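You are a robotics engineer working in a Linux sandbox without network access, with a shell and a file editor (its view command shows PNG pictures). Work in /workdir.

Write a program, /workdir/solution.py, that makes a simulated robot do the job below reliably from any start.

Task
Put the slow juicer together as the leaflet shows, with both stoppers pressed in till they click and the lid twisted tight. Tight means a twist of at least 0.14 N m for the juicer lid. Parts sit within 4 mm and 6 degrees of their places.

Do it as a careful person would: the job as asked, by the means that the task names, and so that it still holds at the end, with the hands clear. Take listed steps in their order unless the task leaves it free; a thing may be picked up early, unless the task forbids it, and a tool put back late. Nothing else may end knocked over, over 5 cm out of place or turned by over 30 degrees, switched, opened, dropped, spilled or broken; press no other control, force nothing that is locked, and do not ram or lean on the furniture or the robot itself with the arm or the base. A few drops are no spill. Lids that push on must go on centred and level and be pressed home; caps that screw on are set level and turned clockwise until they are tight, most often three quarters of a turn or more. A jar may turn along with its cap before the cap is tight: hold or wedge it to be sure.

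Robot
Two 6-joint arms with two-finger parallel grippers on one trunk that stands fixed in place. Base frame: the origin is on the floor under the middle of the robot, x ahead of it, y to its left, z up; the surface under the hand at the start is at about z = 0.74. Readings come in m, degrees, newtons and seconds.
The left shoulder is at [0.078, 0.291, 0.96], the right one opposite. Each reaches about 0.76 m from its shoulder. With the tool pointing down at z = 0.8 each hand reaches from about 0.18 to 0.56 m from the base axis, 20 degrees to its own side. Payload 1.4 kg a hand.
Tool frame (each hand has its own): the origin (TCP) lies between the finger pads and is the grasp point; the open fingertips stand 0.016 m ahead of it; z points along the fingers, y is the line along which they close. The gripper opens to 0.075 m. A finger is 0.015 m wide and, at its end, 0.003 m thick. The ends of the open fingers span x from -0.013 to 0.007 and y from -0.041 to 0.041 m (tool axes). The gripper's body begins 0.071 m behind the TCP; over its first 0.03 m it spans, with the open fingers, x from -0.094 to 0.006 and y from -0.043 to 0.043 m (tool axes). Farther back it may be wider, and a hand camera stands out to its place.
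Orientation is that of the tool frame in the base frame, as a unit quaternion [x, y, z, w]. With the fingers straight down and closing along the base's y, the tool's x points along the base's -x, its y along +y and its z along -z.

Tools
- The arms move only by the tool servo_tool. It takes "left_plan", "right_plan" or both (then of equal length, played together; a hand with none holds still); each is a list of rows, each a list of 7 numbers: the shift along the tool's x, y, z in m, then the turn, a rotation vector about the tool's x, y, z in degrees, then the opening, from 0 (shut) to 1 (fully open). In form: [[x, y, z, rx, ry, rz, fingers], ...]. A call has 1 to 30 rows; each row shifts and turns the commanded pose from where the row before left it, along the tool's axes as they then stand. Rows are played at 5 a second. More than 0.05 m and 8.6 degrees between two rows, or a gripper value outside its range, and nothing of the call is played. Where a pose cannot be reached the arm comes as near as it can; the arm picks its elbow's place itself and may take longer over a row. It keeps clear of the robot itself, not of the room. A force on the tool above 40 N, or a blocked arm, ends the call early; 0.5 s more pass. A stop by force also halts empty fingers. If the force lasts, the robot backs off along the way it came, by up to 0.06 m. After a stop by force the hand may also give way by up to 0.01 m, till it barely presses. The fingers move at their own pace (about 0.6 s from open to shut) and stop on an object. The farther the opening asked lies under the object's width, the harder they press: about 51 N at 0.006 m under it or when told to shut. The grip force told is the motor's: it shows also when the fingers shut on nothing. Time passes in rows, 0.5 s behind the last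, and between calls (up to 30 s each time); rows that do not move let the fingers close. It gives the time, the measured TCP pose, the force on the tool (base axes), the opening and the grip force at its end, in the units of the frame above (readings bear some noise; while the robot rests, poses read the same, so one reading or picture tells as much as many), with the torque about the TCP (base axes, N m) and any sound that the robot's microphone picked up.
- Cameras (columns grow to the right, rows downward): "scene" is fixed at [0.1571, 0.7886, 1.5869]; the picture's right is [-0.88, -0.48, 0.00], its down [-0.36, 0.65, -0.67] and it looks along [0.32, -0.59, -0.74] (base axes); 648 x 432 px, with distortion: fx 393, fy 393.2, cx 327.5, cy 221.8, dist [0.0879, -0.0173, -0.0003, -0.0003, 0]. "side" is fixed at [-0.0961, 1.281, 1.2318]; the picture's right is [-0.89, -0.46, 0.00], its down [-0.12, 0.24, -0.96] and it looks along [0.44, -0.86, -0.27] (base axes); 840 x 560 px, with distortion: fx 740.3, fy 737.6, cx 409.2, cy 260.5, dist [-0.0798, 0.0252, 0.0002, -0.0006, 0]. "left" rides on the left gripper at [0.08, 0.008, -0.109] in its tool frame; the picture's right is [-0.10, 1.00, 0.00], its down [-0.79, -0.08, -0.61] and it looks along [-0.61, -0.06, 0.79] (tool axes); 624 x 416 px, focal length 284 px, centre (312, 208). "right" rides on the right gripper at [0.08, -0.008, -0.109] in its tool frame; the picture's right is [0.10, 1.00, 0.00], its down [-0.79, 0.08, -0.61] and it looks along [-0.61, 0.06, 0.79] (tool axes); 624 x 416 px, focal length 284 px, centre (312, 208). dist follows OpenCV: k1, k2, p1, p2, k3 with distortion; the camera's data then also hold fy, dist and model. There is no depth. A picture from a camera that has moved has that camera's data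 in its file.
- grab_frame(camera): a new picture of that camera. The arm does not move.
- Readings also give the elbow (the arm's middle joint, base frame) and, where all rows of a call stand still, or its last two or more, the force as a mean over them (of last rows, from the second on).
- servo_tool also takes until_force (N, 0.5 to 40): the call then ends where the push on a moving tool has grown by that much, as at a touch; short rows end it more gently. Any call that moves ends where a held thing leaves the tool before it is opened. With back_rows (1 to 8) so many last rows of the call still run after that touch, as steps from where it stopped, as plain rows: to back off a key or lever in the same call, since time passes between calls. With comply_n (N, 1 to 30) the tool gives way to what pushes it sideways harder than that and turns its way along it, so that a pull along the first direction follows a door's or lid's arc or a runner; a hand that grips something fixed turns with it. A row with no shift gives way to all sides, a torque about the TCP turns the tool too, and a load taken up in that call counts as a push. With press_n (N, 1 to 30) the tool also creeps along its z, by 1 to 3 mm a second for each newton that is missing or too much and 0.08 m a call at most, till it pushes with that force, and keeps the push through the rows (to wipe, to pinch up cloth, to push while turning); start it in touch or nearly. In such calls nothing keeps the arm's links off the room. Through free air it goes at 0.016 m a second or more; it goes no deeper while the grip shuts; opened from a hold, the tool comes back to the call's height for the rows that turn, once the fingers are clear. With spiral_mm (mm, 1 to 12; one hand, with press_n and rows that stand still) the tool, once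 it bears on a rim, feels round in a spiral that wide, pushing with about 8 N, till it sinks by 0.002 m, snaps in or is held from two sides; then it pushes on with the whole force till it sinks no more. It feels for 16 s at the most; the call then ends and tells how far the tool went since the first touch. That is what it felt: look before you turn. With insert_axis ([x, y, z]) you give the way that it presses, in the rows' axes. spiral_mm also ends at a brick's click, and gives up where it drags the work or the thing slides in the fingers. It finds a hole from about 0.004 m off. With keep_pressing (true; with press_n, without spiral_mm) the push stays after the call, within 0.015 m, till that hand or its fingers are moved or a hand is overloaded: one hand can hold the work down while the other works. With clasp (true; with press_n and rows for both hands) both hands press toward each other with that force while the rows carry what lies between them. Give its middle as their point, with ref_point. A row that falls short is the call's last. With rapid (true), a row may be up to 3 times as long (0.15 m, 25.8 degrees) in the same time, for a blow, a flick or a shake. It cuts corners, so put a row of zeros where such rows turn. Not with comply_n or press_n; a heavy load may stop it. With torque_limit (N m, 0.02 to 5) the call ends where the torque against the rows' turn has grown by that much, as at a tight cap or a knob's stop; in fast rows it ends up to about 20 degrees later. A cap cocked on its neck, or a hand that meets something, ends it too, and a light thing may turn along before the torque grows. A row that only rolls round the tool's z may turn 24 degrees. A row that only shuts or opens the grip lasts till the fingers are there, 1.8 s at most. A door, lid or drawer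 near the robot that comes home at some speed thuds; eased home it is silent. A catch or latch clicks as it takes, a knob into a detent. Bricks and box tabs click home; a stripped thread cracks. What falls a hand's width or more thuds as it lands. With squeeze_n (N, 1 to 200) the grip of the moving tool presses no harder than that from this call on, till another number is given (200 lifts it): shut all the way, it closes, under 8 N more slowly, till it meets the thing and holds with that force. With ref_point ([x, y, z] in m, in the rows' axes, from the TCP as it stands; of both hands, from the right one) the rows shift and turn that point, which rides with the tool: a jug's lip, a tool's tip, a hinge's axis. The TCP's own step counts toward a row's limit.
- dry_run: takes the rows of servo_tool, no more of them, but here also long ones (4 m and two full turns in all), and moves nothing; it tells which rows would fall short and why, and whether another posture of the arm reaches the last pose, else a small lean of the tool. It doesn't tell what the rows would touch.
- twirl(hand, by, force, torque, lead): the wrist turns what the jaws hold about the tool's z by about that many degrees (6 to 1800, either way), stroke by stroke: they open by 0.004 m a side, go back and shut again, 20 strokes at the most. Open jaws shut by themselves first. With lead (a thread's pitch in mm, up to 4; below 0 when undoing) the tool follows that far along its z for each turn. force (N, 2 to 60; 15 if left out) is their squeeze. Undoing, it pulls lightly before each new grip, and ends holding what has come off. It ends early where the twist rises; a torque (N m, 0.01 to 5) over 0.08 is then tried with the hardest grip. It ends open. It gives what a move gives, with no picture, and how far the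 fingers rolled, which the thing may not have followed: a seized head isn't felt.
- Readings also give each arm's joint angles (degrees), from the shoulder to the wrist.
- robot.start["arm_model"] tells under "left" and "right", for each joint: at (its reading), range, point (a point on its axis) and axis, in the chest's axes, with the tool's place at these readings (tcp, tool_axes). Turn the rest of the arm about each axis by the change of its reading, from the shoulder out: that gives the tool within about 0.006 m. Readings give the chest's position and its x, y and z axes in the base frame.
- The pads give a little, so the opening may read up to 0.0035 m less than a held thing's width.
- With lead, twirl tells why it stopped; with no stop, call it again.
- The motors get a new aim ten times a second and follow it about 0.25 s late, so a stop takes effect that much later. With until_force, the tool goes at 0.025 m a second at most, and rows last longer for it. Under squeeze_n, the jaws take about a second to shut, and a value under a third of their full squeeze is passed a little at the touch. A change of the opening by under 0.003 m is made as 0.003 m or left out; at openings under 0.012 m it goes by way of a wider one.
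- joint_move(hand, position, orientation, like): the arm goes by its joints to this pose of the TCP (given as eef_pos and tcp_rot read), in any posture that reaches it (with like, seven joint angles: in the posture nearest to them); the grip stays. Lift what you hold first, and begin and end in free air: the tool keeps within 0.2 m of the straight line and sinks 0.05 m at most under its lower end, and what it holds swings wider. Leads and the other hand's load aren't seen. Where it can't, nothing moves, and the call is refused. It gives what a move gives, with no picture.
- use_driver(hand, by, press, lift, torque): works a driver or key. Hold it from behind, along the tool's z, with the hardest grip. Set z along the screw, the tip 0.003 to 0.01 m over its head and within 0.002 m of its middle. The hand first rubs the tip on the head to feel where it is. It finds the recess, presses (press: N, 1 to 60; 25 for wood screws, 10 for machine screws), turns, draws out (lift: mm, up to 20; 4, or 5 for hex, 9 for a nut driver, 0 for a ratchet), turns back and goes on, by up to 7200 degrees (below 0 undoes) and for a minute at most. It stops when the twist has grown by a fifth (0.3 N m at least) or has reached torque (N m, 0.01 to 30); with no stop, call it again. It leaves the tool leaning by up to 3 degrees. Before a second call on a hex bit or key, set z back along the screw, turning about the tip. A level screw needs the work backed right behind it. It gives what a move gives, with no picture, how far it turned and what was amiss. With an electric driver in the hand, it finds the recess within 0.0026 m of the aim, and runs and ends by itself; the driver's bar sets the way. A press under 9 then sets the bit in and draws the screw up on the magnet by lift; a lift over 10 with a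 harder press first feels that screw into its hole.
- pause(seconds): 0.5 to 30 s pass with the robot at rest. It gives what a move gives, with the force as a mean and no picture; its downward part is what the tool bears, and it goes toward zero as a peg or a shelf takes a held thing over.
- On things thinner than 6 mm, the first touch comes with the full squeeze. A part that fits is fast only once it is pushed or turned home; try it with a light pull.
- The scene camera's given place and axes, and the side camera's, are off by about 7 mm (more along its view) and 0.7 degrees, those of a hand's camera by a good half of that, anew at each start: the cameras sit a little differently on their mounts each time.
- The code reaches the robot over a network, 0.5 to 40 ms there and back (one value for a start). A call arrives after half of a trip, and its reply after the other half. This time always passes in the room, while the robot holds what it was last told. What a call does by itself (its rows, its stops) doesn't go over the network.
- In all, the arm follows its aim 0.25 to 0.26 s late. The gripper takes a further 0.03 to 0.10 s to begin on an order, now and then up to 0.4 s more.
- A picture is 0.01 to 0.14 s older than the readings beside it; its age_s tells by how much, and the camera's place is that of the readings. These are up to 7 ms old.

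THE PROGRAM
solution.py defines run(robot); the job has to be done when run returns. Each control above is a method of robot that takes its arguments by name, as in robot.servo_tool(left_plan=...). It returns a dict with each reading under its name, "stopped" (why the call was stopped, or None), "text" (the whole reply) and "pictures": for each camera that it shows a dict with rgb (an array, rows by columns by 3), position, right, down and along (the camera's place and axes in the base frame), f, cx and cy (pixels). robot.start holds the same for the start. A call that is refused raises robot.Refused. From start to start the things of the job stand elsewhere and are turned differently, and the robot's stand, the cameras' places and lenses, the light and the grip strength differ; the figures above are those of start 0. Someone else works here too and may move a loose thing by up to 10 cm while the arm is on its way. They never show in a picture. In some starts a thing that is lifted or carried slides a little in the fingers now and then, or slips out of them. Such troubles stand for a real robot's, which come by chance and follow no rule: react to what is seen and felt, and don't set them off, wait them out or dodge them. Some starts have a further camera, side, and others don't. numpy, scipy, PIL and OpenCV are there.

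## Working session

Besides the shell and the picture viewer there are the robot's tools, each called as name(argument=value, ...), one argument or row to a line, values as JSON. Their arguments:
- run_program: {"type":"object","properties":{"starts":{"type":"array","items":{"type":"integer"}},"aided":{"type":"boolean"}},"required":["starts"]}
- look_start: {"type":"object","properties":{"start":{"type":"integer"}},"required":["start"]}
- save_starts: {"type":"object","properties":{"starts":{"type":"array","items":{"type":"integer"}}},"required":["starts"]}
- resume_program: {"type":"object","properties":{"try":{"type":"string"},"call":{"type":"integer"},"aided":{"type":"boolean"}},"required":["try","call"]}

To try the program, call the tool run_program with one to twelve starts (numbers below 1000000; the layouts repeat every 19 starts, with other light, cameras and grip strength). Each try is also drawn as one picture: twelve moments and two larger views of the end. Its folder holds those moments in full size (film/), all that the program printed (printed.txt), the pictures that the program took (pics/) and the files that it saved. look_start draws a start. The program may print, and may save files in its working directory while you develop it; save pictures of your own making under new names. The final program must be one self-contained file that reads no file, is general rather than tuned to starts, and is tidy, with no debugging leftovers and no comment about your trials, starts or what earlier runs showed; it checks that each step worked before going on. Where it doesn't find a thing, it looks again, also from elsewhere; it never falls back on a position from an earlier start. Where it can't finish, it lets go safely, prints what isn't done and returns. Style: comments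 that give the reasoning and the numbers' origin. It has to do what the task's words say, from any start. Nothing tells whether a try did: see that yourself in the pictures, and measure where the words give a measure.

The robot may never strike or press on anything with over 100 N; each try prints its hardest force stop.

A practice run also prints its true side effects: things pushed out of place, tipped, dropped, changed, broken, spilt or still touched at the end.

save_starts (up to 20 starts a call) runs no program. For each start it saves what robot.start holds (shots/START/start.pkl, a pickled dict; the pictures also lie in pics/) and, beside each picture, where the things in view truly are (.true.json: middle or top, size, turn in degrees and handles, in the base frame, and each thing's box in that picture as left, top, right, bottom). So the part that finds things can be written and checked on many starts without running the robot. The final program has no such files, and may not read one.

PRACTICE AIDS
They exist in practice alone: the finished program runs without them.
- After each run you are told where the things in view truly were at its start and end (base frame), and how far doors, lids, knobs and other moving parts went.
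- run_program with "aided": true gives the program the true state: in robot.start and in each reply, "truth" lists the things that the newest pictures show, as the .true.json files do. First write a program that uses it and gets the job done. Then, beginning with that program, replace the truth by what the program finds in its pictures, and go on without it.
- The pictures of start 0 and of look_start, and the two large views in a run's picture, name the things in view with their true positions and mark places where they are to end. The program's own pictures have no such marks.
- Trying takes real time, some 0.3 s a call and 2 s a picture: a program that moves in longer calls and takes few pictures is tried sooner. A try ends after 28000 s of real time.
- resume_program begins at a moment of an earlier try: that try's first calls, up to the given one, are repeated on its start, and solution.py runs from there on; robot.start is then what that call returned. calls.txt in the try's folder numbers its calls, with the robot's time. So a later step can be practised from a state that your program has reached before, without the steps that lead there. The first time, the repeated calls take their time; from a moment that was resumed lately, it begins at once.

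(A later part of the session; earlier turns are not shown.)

```bash
cd /workdir; for r in runs/009*; do echo $r; sed -n '/== bowl/,$p' $r/printed.txt | grep -v "^over\|shift in" | cut -c1-190; done
```

```text
runs/009_start11
== bowl left tilt 20 cost 2.0 call 94
near      [97] err [-39.9  47.6  -0.8] true foot 0 tilt 0 yaw -109.0 q 0.03 n 280 jar -1
MOVED [0.617, 0.274, 0.769]
== bowl left tilt 25 cost 2.3 call 99
lifted    [110] err [-1.1  3.1  0.4] true foot 35 tilt 1 yaw -110.0 q 0.61 n 327 jar 2 gap 3.2 F [ 0.  1. -2.]
entry     [115] est-seat [-0.   0.7 36.8] lean 0.2 err [-0.7  0.7 -0.7] true foot 160 tilt 1 yaw -89.0 q 0.63 n 317 jar 1 gap 2.7 F [-5.  2. -4.]
down      [117] est-seat [-1.1  1.1  0.9] lean 0.2 err [-0.9  0.2  0.4] true foot 125 tilt 0 yaw -89.0 q 0.61 n 262 jar 2 gap 2.6 F [ 2. -1.  2.]
left      [120] est-seat [-0.8 -0.1  0.5] lean 0.5 err [-0.9 -1.  -0. ] true foot 125 tilt 0 yaw -89.0 q 0.62 n 213 jar 0
== seal left tilt 25 cost 5.1 call 120
lifted    [130] err [-0.1 -0.5 -1.7] true foot 41 tilt 0 yaw 119.0 q 0.53 n 44 jar 4 gap 24.5 F [ 1. -0. -2.]
entry     [136] est-seat [ 0.4  0.1 33.1] lean 0.4 err [ 1.6 -1.8 -3.6] true foot 164 tilt 1 yaw 142.0 q 0.48 n 44 jar 2 gap 24.5 F [-4.  2. -2.]
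   [137] stopped in row 7 (left hand): the force on the tool changed by as much as was asked; the commanded pose now lies on the row's line, as far along as the tool got {'stopped in row 7 (
down      [138] est-seat [ 1.6 -1.2 20.3] lean 0.7 err [ 1.8 -1.2 -4.4] true foot 151 tilt 2 yaw 145.0 q 0.47 n 39 jar 14 gap 26.6 F [ 4. -2.  2.]
left      [141] est-seat [ 0.  -0.2 23.2] lean 1.1 err [ 0.2 -0.1 -1.5] true foot 151 tilt 2 yaw 145.0 q 0.75 n 59 jar 4
== cage left tilt 30 cost 3.4 call 141
lifted    [152] err [-0.7  0.5 -0.2] true foot 41 tilt 1 yaw -119.0 q 0.56 n 548 jar 0 gap 4.2 F [ 1. -0. -1.]
entry     [157] est-seat [-0.5  0.8 59.3] lean 0.3 err [-0.7  0.1 -1.2] true foot 188 tilt 0 yaw -148.0 q 0.53 n 541 jar 0 gap 4.2 F [-5.  3. -3.]
down      [159] est-seat [-0.2 -0.5  0.7] lean 0.1 err [-0.6 -0.  -0.8] true foot 129 tilt 0 yaw -149.0 q 0.48 n 529 jar 1 gap 4.2 F [ 3. -1.  5.]
left      [162] est-seat [-0.3 -0.5  1. ] lean 0.1 err [-0.9  0.  -0.6] true foot 129 tilt 0 yaw -149.0 q 0.57 n 499 jar 1
== screen left tilt 55 cost 5.7 call 162
lifted    [172] err [-12.9  25.7  25.7] true foot 8 tilt 6 yaw -3.0 q 0.07 n 189 jar -1 gap 0.0 F [-1.  0. -1.]
   [173] stopped in row 1 (left hand): the held thing left the tool; the commanded pose is now the measured one {'stopped in row 1 (left hand)': 'the held thing left the tool; the commanded 
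body(rec,box)
         ~~~~^^^^^^^^^
  File "solution.py", line 1231, in run
    part,c=one(rec,W,n);bring(rec,part,c);mark(rec,W);lower(rec,part,c)
                        ~~~~~^^^^^^^^^^^^
  File "solution.py", line 1197, in bring
    h.travel(h.joints_for(tool_for(part,c,(S.over+15)*MM))[0]);f=h.look(part)[part];report(rec,part,'over',f)
    ~~~~~~~~^^^^^^^^^^^^^^^^^^^^^^^^^^^^^^^^^^^^^^^^^^^^^^^^^^
  File "solution.py", line 973, in travel
    raise Trouble(f"the {self.name} hand was stopped on its way: {self.reply['stopped']}")
<run_path>.Trouble: the left hand was stopped on its way: stopped in row 1 (left hand): the held thing left the tool; the commanded pose is now the measured one

calls 173 pics 65 real 242 cpu 20
runs/009_start7
== bowl left tilt 25 cost 2.3 call 96
lifted    [107] err [-1.   0.6 -0.5] true foot 36 tilt 0 yaw -114.0 q 0.65 n 305 jar 2 gap 3.8 F [-2. -1. -2.]
entry     [112] est-seat [-1.2  0.8 35.6] lean 1.0 err [-0.5 -0.4  0.1] true foot 158 tilt 2 yaw -99.0 q 0.66 n 301 jar 0 gap 3.8 F [ 7. -2.  0.]
down      [114] est-seat [0.6 0.7 0.3] lean 0.2 err [-0.1 -0.3 -1.2] true foot 124 tilt 1 yaw -99.0 q 0.65 n 244 jar 5 gap 3.8 F [ 2. -0.  3.]
left      [117] est-seat [0.3 0.1 0.3] lean 0.4 err [-0.7  0.2 -0.2] true foot 125 tilt 0 yaw -99.0 q 0.68 n 234 jar 0
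== seal left tilt 30 cost 5.1 call 117
lifted    [129] err [-0.3 -1.  -1.3] true foot 39 tilt 0 yaw 71.0 q 0.58 n 41 jar 2 gap 24.5 F [ 0. -0. -1.]
entry     [133] est-seat [-0.4 -0.  33.9] lean 0.5 err [ 1.8  0.  -1.8] true foot 163 tilt 1 yaw 101.0 q 0.53 n 40 jar 1 gap 24.5 F [ 2. -1.  1.]
   [134] stopped in row 7 (left hand): the force on the tool changed by as much as was asked; the commanded pose now lies on the row's line, as far along as the tool got {'stopped in row 7 (
down      [135] est-seat [ 1.1 -0.6 22.4] lean 0.6 err [ 1.3 -0.5 -2.3] true foot 152 tilt 1 yaw 100.0 q 0.45 n 42 jar 1 gap 26.3 F [-5.  2. -1.]
left      [138] est-seat [-0.1 -0.4 23.2] lean 1.6 err [ 0.1 -0.4 -1.5] true foot 152 tilt 1 yaw 100.0 q 0.76 n 59 jar 2
== cage left tilt 35 cost 3.5 call 138
lifted    [150] err [-0.4  0.7 -1.4] true foot 42 tilt 1 yaw -109.0 q 0.64 n 566 jar 3 gap 3.4 F [ 1.  0. -1.]
entry     [158] est-seat [-0.5  0.5 58.4] lean 0.4 err [-0.6 -0.6 -2.4] true foot 187 tilt 1 yaw -138.0 q 0.52 n 560 jar 2 gap 3.2 F [-5.  2. -3.]
down      [160] est-seat [0.1 0.  0.5] lean 0.2 err [-0.1 -0.7 -1.3] true foot 129 tilt 0 yaw -138.0 q 0.49 n 564 jar 2 gap 3.4 F [ 2. -1.  4.]
left      [163] est-seat [-0.1 -0.3  0.8] lean 0.1 err [-0.2 -1.  -1. ] true foot 129 tilt 0 yaw -138.0 q 0.60 n 468 jar 0
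== screen left tilt 40 cost 4.5 call 163
lifted    [174] err [-0.6  1.7 -1.9] true foot 42 tilt 2 yaw -149.0 q 0.63 n 250 jar 3 gap 3.8 F [-1. -1. -2.]
entry     [179] est-seat [-1.2  0.9 33.7] lean 0.4 err [-0.2 -1.  -2.2] true foot 163 tilt 0 yaw 163.0 q 0.70 n 189 jar 1 gap 3.8 F [-4.  1. -3.]
down      [181] est-seat [-1.1  0.8  0.3] lean 0.1 err [ 0.7 -0.9 -1.5] true foot 129 tilt 1 yaw 163.0 q 0.57 n 171 jar 2 gap 3.8 F [ 2. -1.  2.]
left      [184] est-seat [-1.5  1.1  0.7] lean 0.1 err [ 0.4 -0.5 -1.1] true foot 129 tilt 0 yaw 163.0 q 0.67 n 132 jar 0
== auger left tilt 40 cost 1.2 call 184
lifted    [195] err [-0.5  0.4 -1.1] true foot 35 tilt 1 yaw 83.0 q 0.66 n 44 jar 1 gap 16.9 F [-1.  2. -2.]
entry     [201] est-seat [-2.2  1.4 24.8] lean 1.5 err [-1.  -1.1 -1.7] true foot 161 tilt 1 yaw 101.0 q 0.71 n 12 jar 0 gap 16.9 F [-2.  2. -2.]
   [202] stopped in row 4 (left hand): the force on the tool changed by as much as was asked; the commanded pose now lies on the row's line, as far along as the tool got {'stopped in row 4 (
down      [203] est-seat [-2.3  2.6 22.8] lean 1.6 err [-0.   0.  -1.7] true foot 159 tilt 2 yaw 101.0 q 0.73 n 12 jar 0 gap 16.9 F [-3.  1. -3.]
left      [206] est-seat [-0.5  1.6 22.1] lean 1.1 err [ 1.5 -0.6 -2.4] true foot 158 tilt 2 yaw 101.0 q 0.77 n 36 jar 0
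== pulp stopper left tilt 30 cost 1.0 call 206
lifted    [219] err [-0.8 -1.2 -1.2] true foot 35 tilt 1 yaw -146.0 q 0.58 n 33 jar 2 gap 21.6 F [ 2. -2. -1.]
entry     [225] est-seat [ 0.6 -0.   9.7] lean 0.7 err [ 2.2 -1.4 -1.4] true foot 156 tilt 2 yaw -119.0 q 0.46 n 33 jar 1 gap 21.6 F [ 3. -1.  1.]
   [226] stopped in row 6 (left hand): the force on the tool changed by as much as was asked; the commanded pose now lies on the row's line, as far along as the tool got {'stopped in row 6 (
down      [227] est-seat [ 3.7 -1.   4.3] lean 1.4 err [ 1.2 -1.4 -1.8] true foot 151 tilt 3 yaw -119.0 q 0.37 n 34 jar 0 gap 22.5 F [ 0. -1.  1.]
press     [228] est-seat [ 3.7 -0.8  2.9] lean 1.4 err [ 1.2 -1.2 -2.2] true foot 150 tilt 3 yaw -119.0 gap 22.5 F [-1.  1.  2.]
      bowl 0 [0.865, 0.923] lag [ 0.  -0.2 -0.6]
press     [229] est-seat [ 3.8 -0.9  2.2] lean 1.5 err [ 2.2 -1.3 -2.9] true foot 149 tilt 3 yaw -119.0 gap 22.5 F [-3. -0.  4.]
      bowl 0 [0.865, 0.923] lag [ 0.  -0.2 -1.9]
press     [230] est-seat [ 3.7 -0.6  1.7] lean 1.5 err [ 2.2 -1.  -3.4] true foot 149 tilt 3 yaw -119.0 gap 22.5 F [-1.  0.  7.]
      bowl 0 [0.865, 0.924] lag [ 0.  -0.5 -3.4]
press     [231] est-seat [ 3.3 -1.  -1. ] lean 1.5 err [ 1.8 -1.4 -3.1] true foot 146 tilt 3 yaw -119.0 gap 22.5 F [-1.  2.  7.]
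      bowl 0 [0.865, 0.924] lag [ 0.4  0.  -2.7]
press     [232] est-seat [ 3.5 -0.9 -1.4] lean 1.7 err [ 2.  -1.3 -3.6] true foot 146 tilt 3 yaw -119.0 gap 22.5 F [-2.  0.  9.]
      bowl 1 [0.864, 0.925] lag [ 0.3 -0.2 -4.2]
press     [233] est-seat [ 3.6 -0.5 -1.8] lean 1.7 err [ 2.1 -0.9 -4. ] true foot 146 tilt 3 yaw -119.0 gap 22.5 F [-4.  1.  9.]
      bowl 1 [0.864, 0.925] lag [ 0.2 -0.6 -5.8]
press     [234] est-seat [ 4.   0.1 -3.6] lean 1.9 err [ 1.4 -1.3 -4.7] true foot 145 tilt 3 yaw -118.0 gap 22.5 F [-3.  1. 12.]
      bowl 3 [0.862, 0.932] lag [-0.1 -1.1 -6. ]
press     [235] est-seat [ 3.9 -0.4 -4. ] lean 1.9 err [ 1.3 -1.8 -4.1] true foot 145 tilt 3 yaw -118.0 gap 22.5 F [-5.  2. 11.]
      bowl 4 [0.862, 0.933] lag [ 0.  -0.6 -7.6]
left      [240] est-seat [ 3.1 -0.4  0.3] lean 2.6 err [ 1.5 -0.7 -1.9] true foot 147 tilt 0 yaw -112.0 q 0.69 n 51 jar 1
calls 240 pics 85 real 397 cpu 25
```

```bash
cd /workdir && ls -la . src dev runs && wc -l src/* dev/*.py && cat src/a_math.py src/b_shapes.py
```

```text
.:
total 104
drwxr-xr-x  9 agent agent  4096 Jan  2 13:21 .
drwxr-xr-x 22 root  root   4096 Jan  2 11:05 ..
drwxr-xr-x  2 agent agent  4096 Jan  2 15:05 dev
drwxr-xr-x  2 agent agent  4096 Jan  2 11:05 pics
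drwxr-xr-x 18 agent agent  4096 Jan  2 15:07 runs
drwxr-xr-x 21 agent agent  4096 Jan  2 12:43 shots
-rw-r--r--  1 agent agent 65108 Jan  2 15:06 solution.py
drwxr-xr-x  2 agent agent  4096 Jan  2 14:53 src
drwxr-xr-x  3 agent agent  4096 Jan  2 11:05 start0
drwxr-xr-x  2 agent agent  4096 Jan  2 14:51 tmp
-rw-r--r--  1 agent agent   236 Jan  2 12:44 truthlib.py

dev:
total 120
drwxr-xr-x 2 agent agent 4096 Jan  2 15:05 .
drwxr-xr-x 9 agent agent 4096 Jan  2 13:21 ..
-rw-r--r-- 1 agent agent 1197 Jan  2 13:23 aid.py
-rw-r--r-- 1 agent agent 1005 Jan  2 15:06 build.py
-rw-r--r-- 1 agent agent 2960 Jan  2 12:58 cal1.py
-rw-r--r-- 1 agent agent 3671 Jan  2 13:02 cal2.py
-rw-r--r-- 1 agent agent  806 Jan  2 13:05 cal3.py
-rw-r--r-- 1 agent agent  560 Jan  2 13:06 cal4.py
-rw-r--r-- 1 agent agent 3128 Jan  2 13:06 cal5.py
-rw-r--r-- 1 agent agent 4054 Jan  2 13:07 cal6.py
-rw-r--r-- 1 agent agent 1062 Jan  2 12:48 exp1.py
-rw-r--r-- 1 agent agent 2408 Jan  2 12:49 exp2.py
-rw-r--r-- 1 agent agent 1225 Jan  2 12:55 exp3.py
-rw-r--r-- 1 agent agent 2788 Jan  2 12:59 exp4.py
-rw-r--r-- 1 agent agent 1108 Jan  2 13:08 exp5.py
-rw-r--r-- 1 agent agent 3193 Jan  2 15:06 exp6.py
-rw-r--r-- 1 agent agent 1814 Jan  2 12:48 kin.py
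-rw-r--r-- 1 agent agent  639 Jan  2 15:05 pics.py
-rw-r--r-- 1 agent agent 3124 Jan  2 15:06 rec.py
-rw-r--r-- 1 agent agent  577 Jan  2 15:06 run6.py
-rw-r--r-- 1 agent agent 4514 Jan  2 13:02 shapes0.py
-rw-r--r-- 1 agent agent 1202 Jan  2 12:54 t1.py
-rw-r--r-- 1 agent agent 1238 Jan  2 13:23 t2.py
-rw-r--r-- 1 agent agent 1457 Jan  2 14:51 t3.py
-rw-r--r-- 1 agent agent 1081 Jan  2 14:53 t4.py
-rw-r--r-- 1 agent agent  490 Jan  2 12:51 view.py
-rw-r--r-- 1 agent agent 9701 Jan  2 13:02 vis0.py

runs:
total 72
drwxr-xr-x 18 agent agent 4096 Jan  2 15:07 .
drwxr-xr-x  9 agent agent 4096 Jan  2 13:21 ..
drwxr-xr-x  4 agent agent 4096 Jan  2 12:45 002_start2
drwxr-xr-x  4 agent agent 4096 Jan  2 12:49 003_start2
drwxr-xr-x  4 agent agent 4096 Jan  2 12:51 004_start0
drwxr-xr-x  4 agent agent 4096 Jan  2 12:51 004_start3
drwxr-xr-x  4 agent agent 4096 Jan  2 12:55 005_start11
drwxr-xr-x  4 agent agent 4096 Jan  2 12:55 005_start3
drwxr-xr-x  4 agent agent 4096 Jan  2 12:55 005_start4
drwxr-xr-x  4 agent agent 4096 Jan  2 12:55 005_start9
drwxr-xr-x  4 agent agent 4096 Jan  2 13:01 006_start2
drwxr-xr-x  4 agent agent 4096 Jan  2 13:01 006_start4
drwxr-xr-x  4 agent agent 4096 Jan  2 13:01 006_start5
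drwxr-xr-x  4 agent agent 4096 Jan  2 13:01 006_start8
drwxr-xr-x  4 agent agent 4096 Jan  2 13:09 007_start5
drwxr-xr-x  4 agent agent 4096 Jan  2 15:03 008_start11
drwxr-xr-x  4 agent agent 4096 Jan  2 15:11 009_start11
drwxr-xr-x  4 agent agent 4096 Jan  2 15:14 009_start7

src:
total 84
drwxr-xr-x 2 agent agent  4096 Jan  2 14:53 .
drwxr-xr-x 9 agent agent  4096 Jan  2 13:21 ..
-rw-r--r-- 1 agent agent  2810 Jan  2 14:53 a_math.py
-rw-r--r-- 1 agent agent 12638 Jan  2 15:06 b_shapes.py
-rw-r--r-- 1 agent agent  8812 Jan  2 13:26 c_arm.py
-rw-r--r-- 1 agent agent 12336 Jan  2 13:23 d_vision.py
-rw-r--r-- 1 agent agent  7639 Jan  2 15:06 e_world.py
-rw-r--r-- 1 agent agent  8340 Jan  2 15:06 f_hand.py
-rw-r--r-- 1 agent agent  4438 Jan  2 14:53 g_plan.py
    93 src/a_math.py
   224 src/b_shapes.py
   151 src/c_arm.py
   219 src/d_vision.py
   160 src/e_world.py
   156 src/f_hand.py
    94 src/g_plan.py
    17 dev/aid.py
    17 dev/build.py
    60 dev/cal1.py
    64 dev/cal2.py
    17 dev/cal3.py
    10 dev/cal4.py
    53 dev/cal5.py
    68 dev/cal6.py
    25 dev/exp1.py
    51 dev/exp2.py
    26 dev/exp3.py
    52 dev/exp4.py
    22 dev/exp5.py
    60 dev/exp6.py
    41 dev/kin.py
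    11 dev/pics.py
    48 dev/rec.py
    13 dev/run6.py
    63 dev/shapes0.py
    17 dev/t1.py
    24 dev/t2.py
    22 dev/t3.py
    18 dev/t4.py
     8 dev/view.py
   184 dev/vis0.py
  2088 total
"""Puts the slow juicer together in the leaflet's order."""
from collections import namedtuple
from functools import cached_property, lru_cache

import cv2
import numpy as np
from numpy.linalg import inv, norm
from scipy.sparse.csgraph import dijkstra
from scipy.spatial.distance import cdist
from scipy.spatial.transform import Rotation

MM = 0.001
DEG = np.pi / 180
TABLE = 0.74  # height of the table top, from the task
X, Y, Z = 0, 1, 2


class Trouble(Exception):
    """A step didn't come out as it should."""


# ---------------------------------------------------------------------------
# Poses are 4 x 4 matrices. All helpers also take stacks of them.
# ---------------------------------------------------------------------------

def shift(x=0.0, y=0.0, z=0.0):
    offset = np.stack(np.broadcast_arrays(x, y, z), -1)
    pose = np.zeros(offset.shape[:-1] + (4, 4)) + np.eye(4)
    pose[..., :3, 3] = offset
    return pose


def turn(axis, angle):
    pose = np.zeros(np.shape(angle) + (4, 4)) + np.eye(4)
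    i, j = (axis + 1) % 3, (axis + 2) % 3
    pose[..., i, i] = pose[..., j, j] = np.cos(angle)
    pose[..., j, i], pose[..., i, j] = np.sin(angle), -np.sin(angle)
    return pose


def frame(axes, origin):
    pose = shift(*origin)
    pose[:3, :3] = Rotation.from_matrix(axes).as_matrix()
    return pose


def nudge(step):
    """The pose for six numbers: a shift and a rotation vector."""
    pose = shift(*np.moveaxis(step[..., :3], -1, 0))
    pose[..., :3, :3] = Rotation.from_rotvec(np.array(step[..., 3:])).as_matrix()
    return pose


def step_between(a, b):
    """The six numbers that lead from pose a to pose b, in a's axes."""
    pose = inv(a) @ b
    return np.concatenate([pose[..., :3, 3], Rotation.from_matrix(pose[..., :3, :3]).as_rotvec()], -1)


def between(a, b, shares):
    return a @ nudge(np.multiply.outer(shares, step_between(a, b)))


def apply(pose, points):
    moved = np.asarray(points) @ np.swapaxes(pose[..., :3, :3], -1, -2)
    return moved + (pose[..., :3, 3] if np.ndim(points) == 1 else pose[..., None, :3, 3])


def unit(v):
    return v / np.maximum(norm(v, axis=-1, keepdims=True), 1e-12)


def wrap(angle, period=2 * np.pi):
    return (angle + period / 2) % period - period / 2


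def yaw_of(pose):
    return np.arctan2(pose[1, 0] - pose[0, 1], pose[0, 0] + pose[1, 1])


def lean_of(pose):
    return np.arccos(np.clip(pose[2, 2], -1, 1))


def spread(across, up, lean, yaw):
    """Standard deviations of a pose, given in mm and degrees."""
    return np.array([across * MM, across * MM, up * MM, lean * DEG, lean * DEG, yaw * DEG])


def tool_at(x, y, z, heading, tilt):
    """A tool pose with the fingers closing level, tilted from straight down toward the heading."""
    return shift(x, y, z) @ turn(Z, heading) @ turn(Y, np.pi - tilt)


# ---------------------------------------------------------------------------
# Shapes. They serve to predict edges in a picture and to keep clear of things.
# ---------------------------------------------------------------------------

# Brightness and two colour differences, so that a coloured edge stands out from a shadow's.
OPPONENT = np.array([[1 / 3, 1 / 3, 1 / 3], [0.7, -0.7, 0], [0.35, 0.35, -0.7]])
# The paints as the cameras show them (red, green, blue) where the table reads 0.5.
GREY, BLACK, RED, ORANGE, GREEN, WHITE, BROWN, MESH, STEEL, CLEAR = range(10)
PAINT = np.array([(.5, .5, .5), (.2, .2, .2), (.58, .14, .14), (.85, .5, .14), (.22, .55, .24),
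                  (.82, .82, .79), (.42, .25, .14), (.42, .43, .45), (.4, .4, .4), (.5, .53, .52)]) @ OPPONENT.T


class Shape:
    """Turned surfaces and boxes, given in mm from the middle of the thing's foot."""
    CELL = 0.5 * MM
    FAR = 0.08  # distances are worked out up to this far

    def __init__(self):
        self.cones, self.boxes, self.notches, self.fields = [], [], [], {}
        self.radius = self.height = 0.0

    def lathe(self, paint, *profile, x=0, sharp=True):
        """Turns a line of (radius, height) points about an upright axis. Only sharp ones give edges."""
        points = np.array(profile) * MM
        self.cones += [(x * MM, *a, *b, paint, sharp) for a, b in zip(points, points[1:])]
        self.radius = max(self.radius, abs(x) * MM + points[:, 0].max())
        self.height = max(self.height, points[:, 1].max())
        return self

    def box(self, paint, *spans):
        corners = np.sort(np.transpose(spans), 0) * MM
        self.boxes.append((corners, paint))
        self.radius = max(self.radius, norm(abs(corners[:, :2]).max(0)))
        self.height = max(self.height, corners[1, 2])
        return self

    def notch(self, *spans):
        self.notches.append(np.sort(np.transpose(spans), 0) * MM)
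        return self

    def in_notch(self, points):
        inside = np.zeros(len(points), bool)
        for low, high in self.notches:
            inside |= np.all((points > low) & (points < high), -1)
        return inside

    def ball(self):
        return np.array([0, 0, self.height / 2]), np.hypot(self.radius, self.height / 2)

    @cached_property
    def skin(self):
        """Points about a centimetre apart on all turned surfaces and box edges."""
        points = [self.outline(np.array([1.0, 0, 0]), 0.01)[0]]
        for x, r0, z0, r1, z1, _, _ in self.cones:
            for r, z in np.linspace((r0, z0), (r1, z1), int(abs(z1 - z0) / 0.015) + 2)[1:-1]:
                angle = np.arange(0, 2 * np.pi, 0.012 / r)
                points.append(np.c_[x + r * np.cos(angle), r * np.sin(angle), np.full(len(angle), z)])
        return np.vstack(points)

    @cached_property
    def corners(self):
        bounds = np.array([self.skin.min(0), self.skin.max(0)])
        return np.array([bounds[pick, range(3)] for pick in np.ndindex(2, 2, 2)])

    def cast(self, eye, rays):
        """Depth, paint, upward share of the normal and face number of each ray's first opaque hit."""
        hits = np.tile([np.inf, GREY, 0, -1], (len(rays), 1))

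        def take(depth, valid, paint, upward, face):
            i = np.flatnonzero(valid & (depth > 0) & (depth < hits[:, 0]))
            if self.notches:
                i = i[~self.in_notch(eye + rays[i] * depth[i, None])]
            for column, value in enumerate((depth, paint, upward, face)):
                hits[i, column] = value[i] if np.ndim(value) else value

        dx, dy, dz = rays.T
        with np.errstate(all="ignore"):
            for face, (x, r0, z0, r1, z1, paint, _) in enumerate(self.cones):
                ex, ey = eye[0] - x, eye[1]
                if paint == CLEAR:
                    continue
                if z0 == z1:
                    t = (z0 - eye[2]) / dz
                    r = np.hypot(ex + t * dx, ey + t * dy)
                    take(t, (r - r0) * (r - r1) <= 0, paint, np.sign(eye[2] - z0), face)
                    continue
                slope = (r1 - r0) / (z1 - z0)
                r_eye, dr = r0 + slope * (eye[2] - z0), slope * dz
                a, b = dx * dx + dy * dy - dr * dr, ex * dx + ey * dy - r_eye * dr
                root = np.sqrt(b * b - a * (ex * ex + ey * ey - r_eye * r_eye))
                for sign in (-1, 1):
                    t = (sign * root - b) / a
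                    z = eye[2] + t * dz
                    take(t, (z - z0) * (z - z1) <= 0, paint, sign * slope / np.hypot(1, slope), face)
            for k, (corners, paint) in enumerate(self.boxes):
                t = (corners[:, None] - eye) / rays
                enter, axis = t.min(0).max(1), t.min(0).argmax(1)
                take(enter, enter < t.max(0).min(1), paint, -np.sign(dz) * (axis == Z), 100 + 3 * k + axis)
        return hits

    def outline(self, eye, spacing):
        """Points, tangents and paints along all rims, box edges and the sides as seen from the eye."""
        pieces, rims = [], {}

        def line(a, b, paint):
            n = int(np.ceil(norm(b - a) / spacing))
            points = a + np.outer((np.arange(n) + 0.5) / n, b - a)
            pieces.append(np.c_[points, np.tile([*unit(b - a), paint], (n, 1))])

        for x, r0, z0, r1, z1, paint, sharp in self.cones:
            if not sharp:
                continue
            rims.setdefault((x, r0, z0), paint)
            rims.setdefault((x, r1, z1), paint)
            if z0 != z1:
                cosine = (r0 + (r1 - r0) / (z1 - z0) * (eye[2] - z0)) / np.hypot(eye[0] - x, eye[1])
                for sign in (-1, 1) if abs(cosine) < 0.95 else ():
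                    angle = np.arctan2(eye[1], eye[0] - x) + sign * np.arccos(cosine)
                    out = np.array([np.cos(angle), np.sin(angle), 0])
                    line([x, 0, z0] + r0 * out, [x, 0, z1] + r1 * out, paint)
        for (x, r, z), paint in rims.items():
            angle = np.linspace(0, 2 * np.pi, int(np.ceil(2 * np.pi * r / spacing)), endpoint=False)
            c, s, one = np.cos(angle), np.sin(angle), np.ones_like(angle)
            pieces.append(np.c_[x + r * c, r * s, z * one, -s, c, 0 * one, paint * one])
        for corners, paint in self.boxes:
            for pick in np.ndindex(2, 2, 2):
                for axis in np.flatnonzero(np.array(pick) == 0):
                    start = corners[pick, range(3)]
                    line(start, np.where(np.arange(3) == axis, corners[1], start), paint)
        table = np.vstack(pieces)
        table = table[~self.in_notch(table[:, :3])]
        return table[:, :3], table[:, 3:6], table[:, 6].astype(int)

    def distance(self, points):
        """How far the points are from the surface; turned surfaces are looked up by radius and height."""
        if self.cones and not self.fields:
            size = ((np.array([self.height + 2 * self.FAR, self.radius + self.FAR])) / self.CELL).astype(int)
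            for axis in {cone[0] for cone in self.cones}:
                drawing = np.ones(size, np.uint8)
                for _, *ends, _, _ in (cone for cone in self.cones if cone[0] == axis):
                    cells = np.round((np.reshape(ends, (2, 2)) + [0, self.FAR]) / self.CELL).astype(int)
                    cv2.line(drawing, *map(tuple, cells.tolist()), 0)
                self.fields[axis] = cv2.distanceTransform(drawing, cv2.DIST_L2, 5) * self.CELL
        nearest = np.full(len(points), self.FAR)
        for axis, field in self.fields.items():
            row = np.clip((points[:, 2] + self.FAR) / self.CELL + 0.5, 0, field.shape[0] - 1)
            column = np.minimum(np.hypot(points[:, 0] - axis, points[:, 1]) / self.CELL + 0.5, field.shape[1] - 1)
            nearest = np.minimum(nearest, field[row.astype(int), column.astype(int)])
        for (low, high), _ in self.boxes:
            nearest = np.minimum(nearest, norm(points - np.clip(points, low, high), axis=1))
        return nearest


def make_shapes():
    """The parts' sizes, from fitting these very shapes to close pictures of them from all sides."""
    def cup(paint):
        return (Shape().lathe(paint, (25, 0), (28.35, 85), (25.3, 85))
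                .lathe(paint, (25.3, 85), (22.5, 3), (0, 3), sharp=False))

    # On base and bowl, -x is the pulp side with the wide spout and +x the juice side.
    base = (Shape().box(BLACK, (-134, 134), (-68.8, 68.8), (0, 9.9))
            .lathe(RED, (59.7, 9.9), (59.7, 116.2))
            .lathe(BLACK, (59.7, 116.2), (59.7, 131.9), (55.5, 131.9), (55.5, 125), (6.9, 125))
            .lathe(STEEL, (6.9, 125), (6.9, 135.2), (5.2, 135.2), (5.2, 157), (0, 157)))
    bowl = Shape().lathe(CLEAR, (54, 0), (54, 58), (51.2, 58)).lathe(CLEAR, (51.2, 3), (9, 3), sharp=False)
    cage = (Shape().lathe(WHITE, (49.3, 53), (49.3, 66), (45.3, 66), (45.3, 53), (49.3, 53))
            .lathe(WHITE, (49.4, 0), (49.4, 7.8), (44.3, 7.8), (44.3, 0)))
    for side, spout in ((-1, 16.7), (1, 11.6)):
        base.lathe(BLACK, (31.4, 9.9), (31.4, 15.9), (27.4, 15.9), (27.4, 9.9), x=98.6 * side)
        base.notch((40 * side, 70 * side), (-spout - 2.5, spout + 2.5), (125.3, 140))
        bowl.box(BLACK, (53 * side, 99.4 * side), (-spout, spout), (0, 18.9))
        bowl.lathe(BLACK, (11.9, 18.9), (11.9, 27.3), (8.1, 27.3), (8.1, 18.9), x=79.9 * side)
        cage.box(WHITE, (45.2 * side, 48.3 * side), (-3.9, 3.9), (7.8, 53))
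        cage.box(ORANGE, (-3.9, 3.9), (45.2 * side, 48.3 * side), (7.8, 53))
    return {
        "base": base, "bowl": bowl, "cage": cage, "pulp cup": cup(BLACK), "juice cup": cup(CLEAR),
        "sieve": (Shape().lathe(MESH, (18.3, 0), (20.6, 13.8))
                  .lathe(GREEN, (20.6, 13.8), (28.8, 13.8), (28.8, 25), (25.2, 25), (20.5, 13.9))
                  .lathe(MESH, (20.5, 13.9), (17.3, 1), (0, 1), sharp=False)),
        "seal": Shape().lathe(ORANGE, (13.9, 0), (13.9, 7.6), (7.7, 7.6), (7.7, 0)),
        "screen": (Shape().lathe(BLACK, (29.4, 0), (29.4, 5)).lathe(MESH, (29.4, 5), (42.9, 63.9))
                   .lathe(BLACK, (42.9, 63.9), (43, 78), (39.3, 78))
                   .lathe(BLACK, (39.3, 78), (39.3, 63.9), (27.4, 5), (16, 5), sharp=False)),
        "auger": (Shape().lathe(BROWN, (20.8, 0), (20.8, 5))
                  .lathe(BROWN, (20.8, 5), (29, 45), (27, 54), (8.8, 68), sharp=False)
                  .lathe(BROWN, (8.8, 68), (8.8, 86), (7, 88), (0, 88))),
        "stopper": Shape().lathe(ORANGE, (7, 0), (7, 6.3), (11.7, 6.3), (11.7, 18.3), (10.6, 20), (0, 20)),
        "lid": (Shape().lathe(BLACK, (58, 0), (58, 12.7), (54.1, 12.7), (54.1, 0))
                .lathe(CLEAR, (50.7, 12.7), (50.7, 39.7), (21.2, 57.8), (21.2, 105), (18, 105))),
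        "hopper": (Shape().lathe(RED, (25, 0), (25, 15.4), (42.3, 33.3), (42.3, 44), (38.6, 44))
                   .lathe(RED, (38.6, 44), (38.6, 35), (19, 15.4), (19, 0), sharp=False)),
        "pusher": Shape().lathe(BLACK, (16.6, 0), (16.6, 52), (21.9, 52), (21.9, 55.5), (11.8, 55.5),
                                (11.8, 91.2), (8.9, 96), (0, 96)),
        # The robot's own slab and mast, measured in the room cameras' pictures, from table height.
        "stand": (Shape().box(BLACK, (-85, 155), (-435, 435), (58, 130))
                  .box(BLACK, (-85, -15), (-35, 35), (130, 900))),
    }


SHAPES = make_shapes()


# One step of the leaflet, in mm. The part ends on a support, at (x, z) in that one's axes. On its way down it has
# to be over everything at "over" and centred at "entry" above that seat. A grip is (radius of the wall that it
# pinches, or 0 to go across the part; width between the pads; height of the fingertips' lowest point).
Step = namedtuple("Step", "support x z over entry grips squeeze")
CUP_GRIPS = [(0, 56.5, 63), (26.8, 3, 70)]
STEPS = {
    "pulp cup": Step("base", -98.6, 12, 4, 4, CUP_GRIPS, 20),
    "juice cup": Step("base", 98.6, 12, 4, 4, CUP_GRIPS, 20),
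    "sieve": Step("juice cup", 0, 71.2, 14, 14, [(0, 57.6, 15)], 20),
    "bowl": Step("base", 0, 125, 32, 32, [(52.6, 3, 39)], 40),
    "seal": Step("base", 0, 128, 55, 29, [(0, 27.8, 1.5)], 3),
    "cage": Step("bowl", 0, 3, 55, 55, [(47.3, 4, 56.5)], 30),
    "screen": Step("bowl", 0, 3, 66, 29, [(41.1, 3.7, 67.5)], 30),
    "auger": Step("base", 0, 136, 70, 21, [(0, 17.6, 71)], 40),
    "pulp stopper": Step("bowl", -79.9, 21, 6.3, 6.3, [(0, 23.4, 8.5)], 40),
    "juice stopper": Step("bowl", 79.9, 21, 6.3, 6.3, [(0, 23.4, 8.5)], 40),
    "lid": Step("bowl", 0, 48, 48, 21, [(0, 42.4, 78)], 30),
    "hopper": Step("lid", 0, 92, 13, 13, [(40.4, 3.7, 34.5)], 30),
    "pusher": Step("hopper", 0, -36, 80, 52, [(0, 23.6, 76)], 30),
}
```

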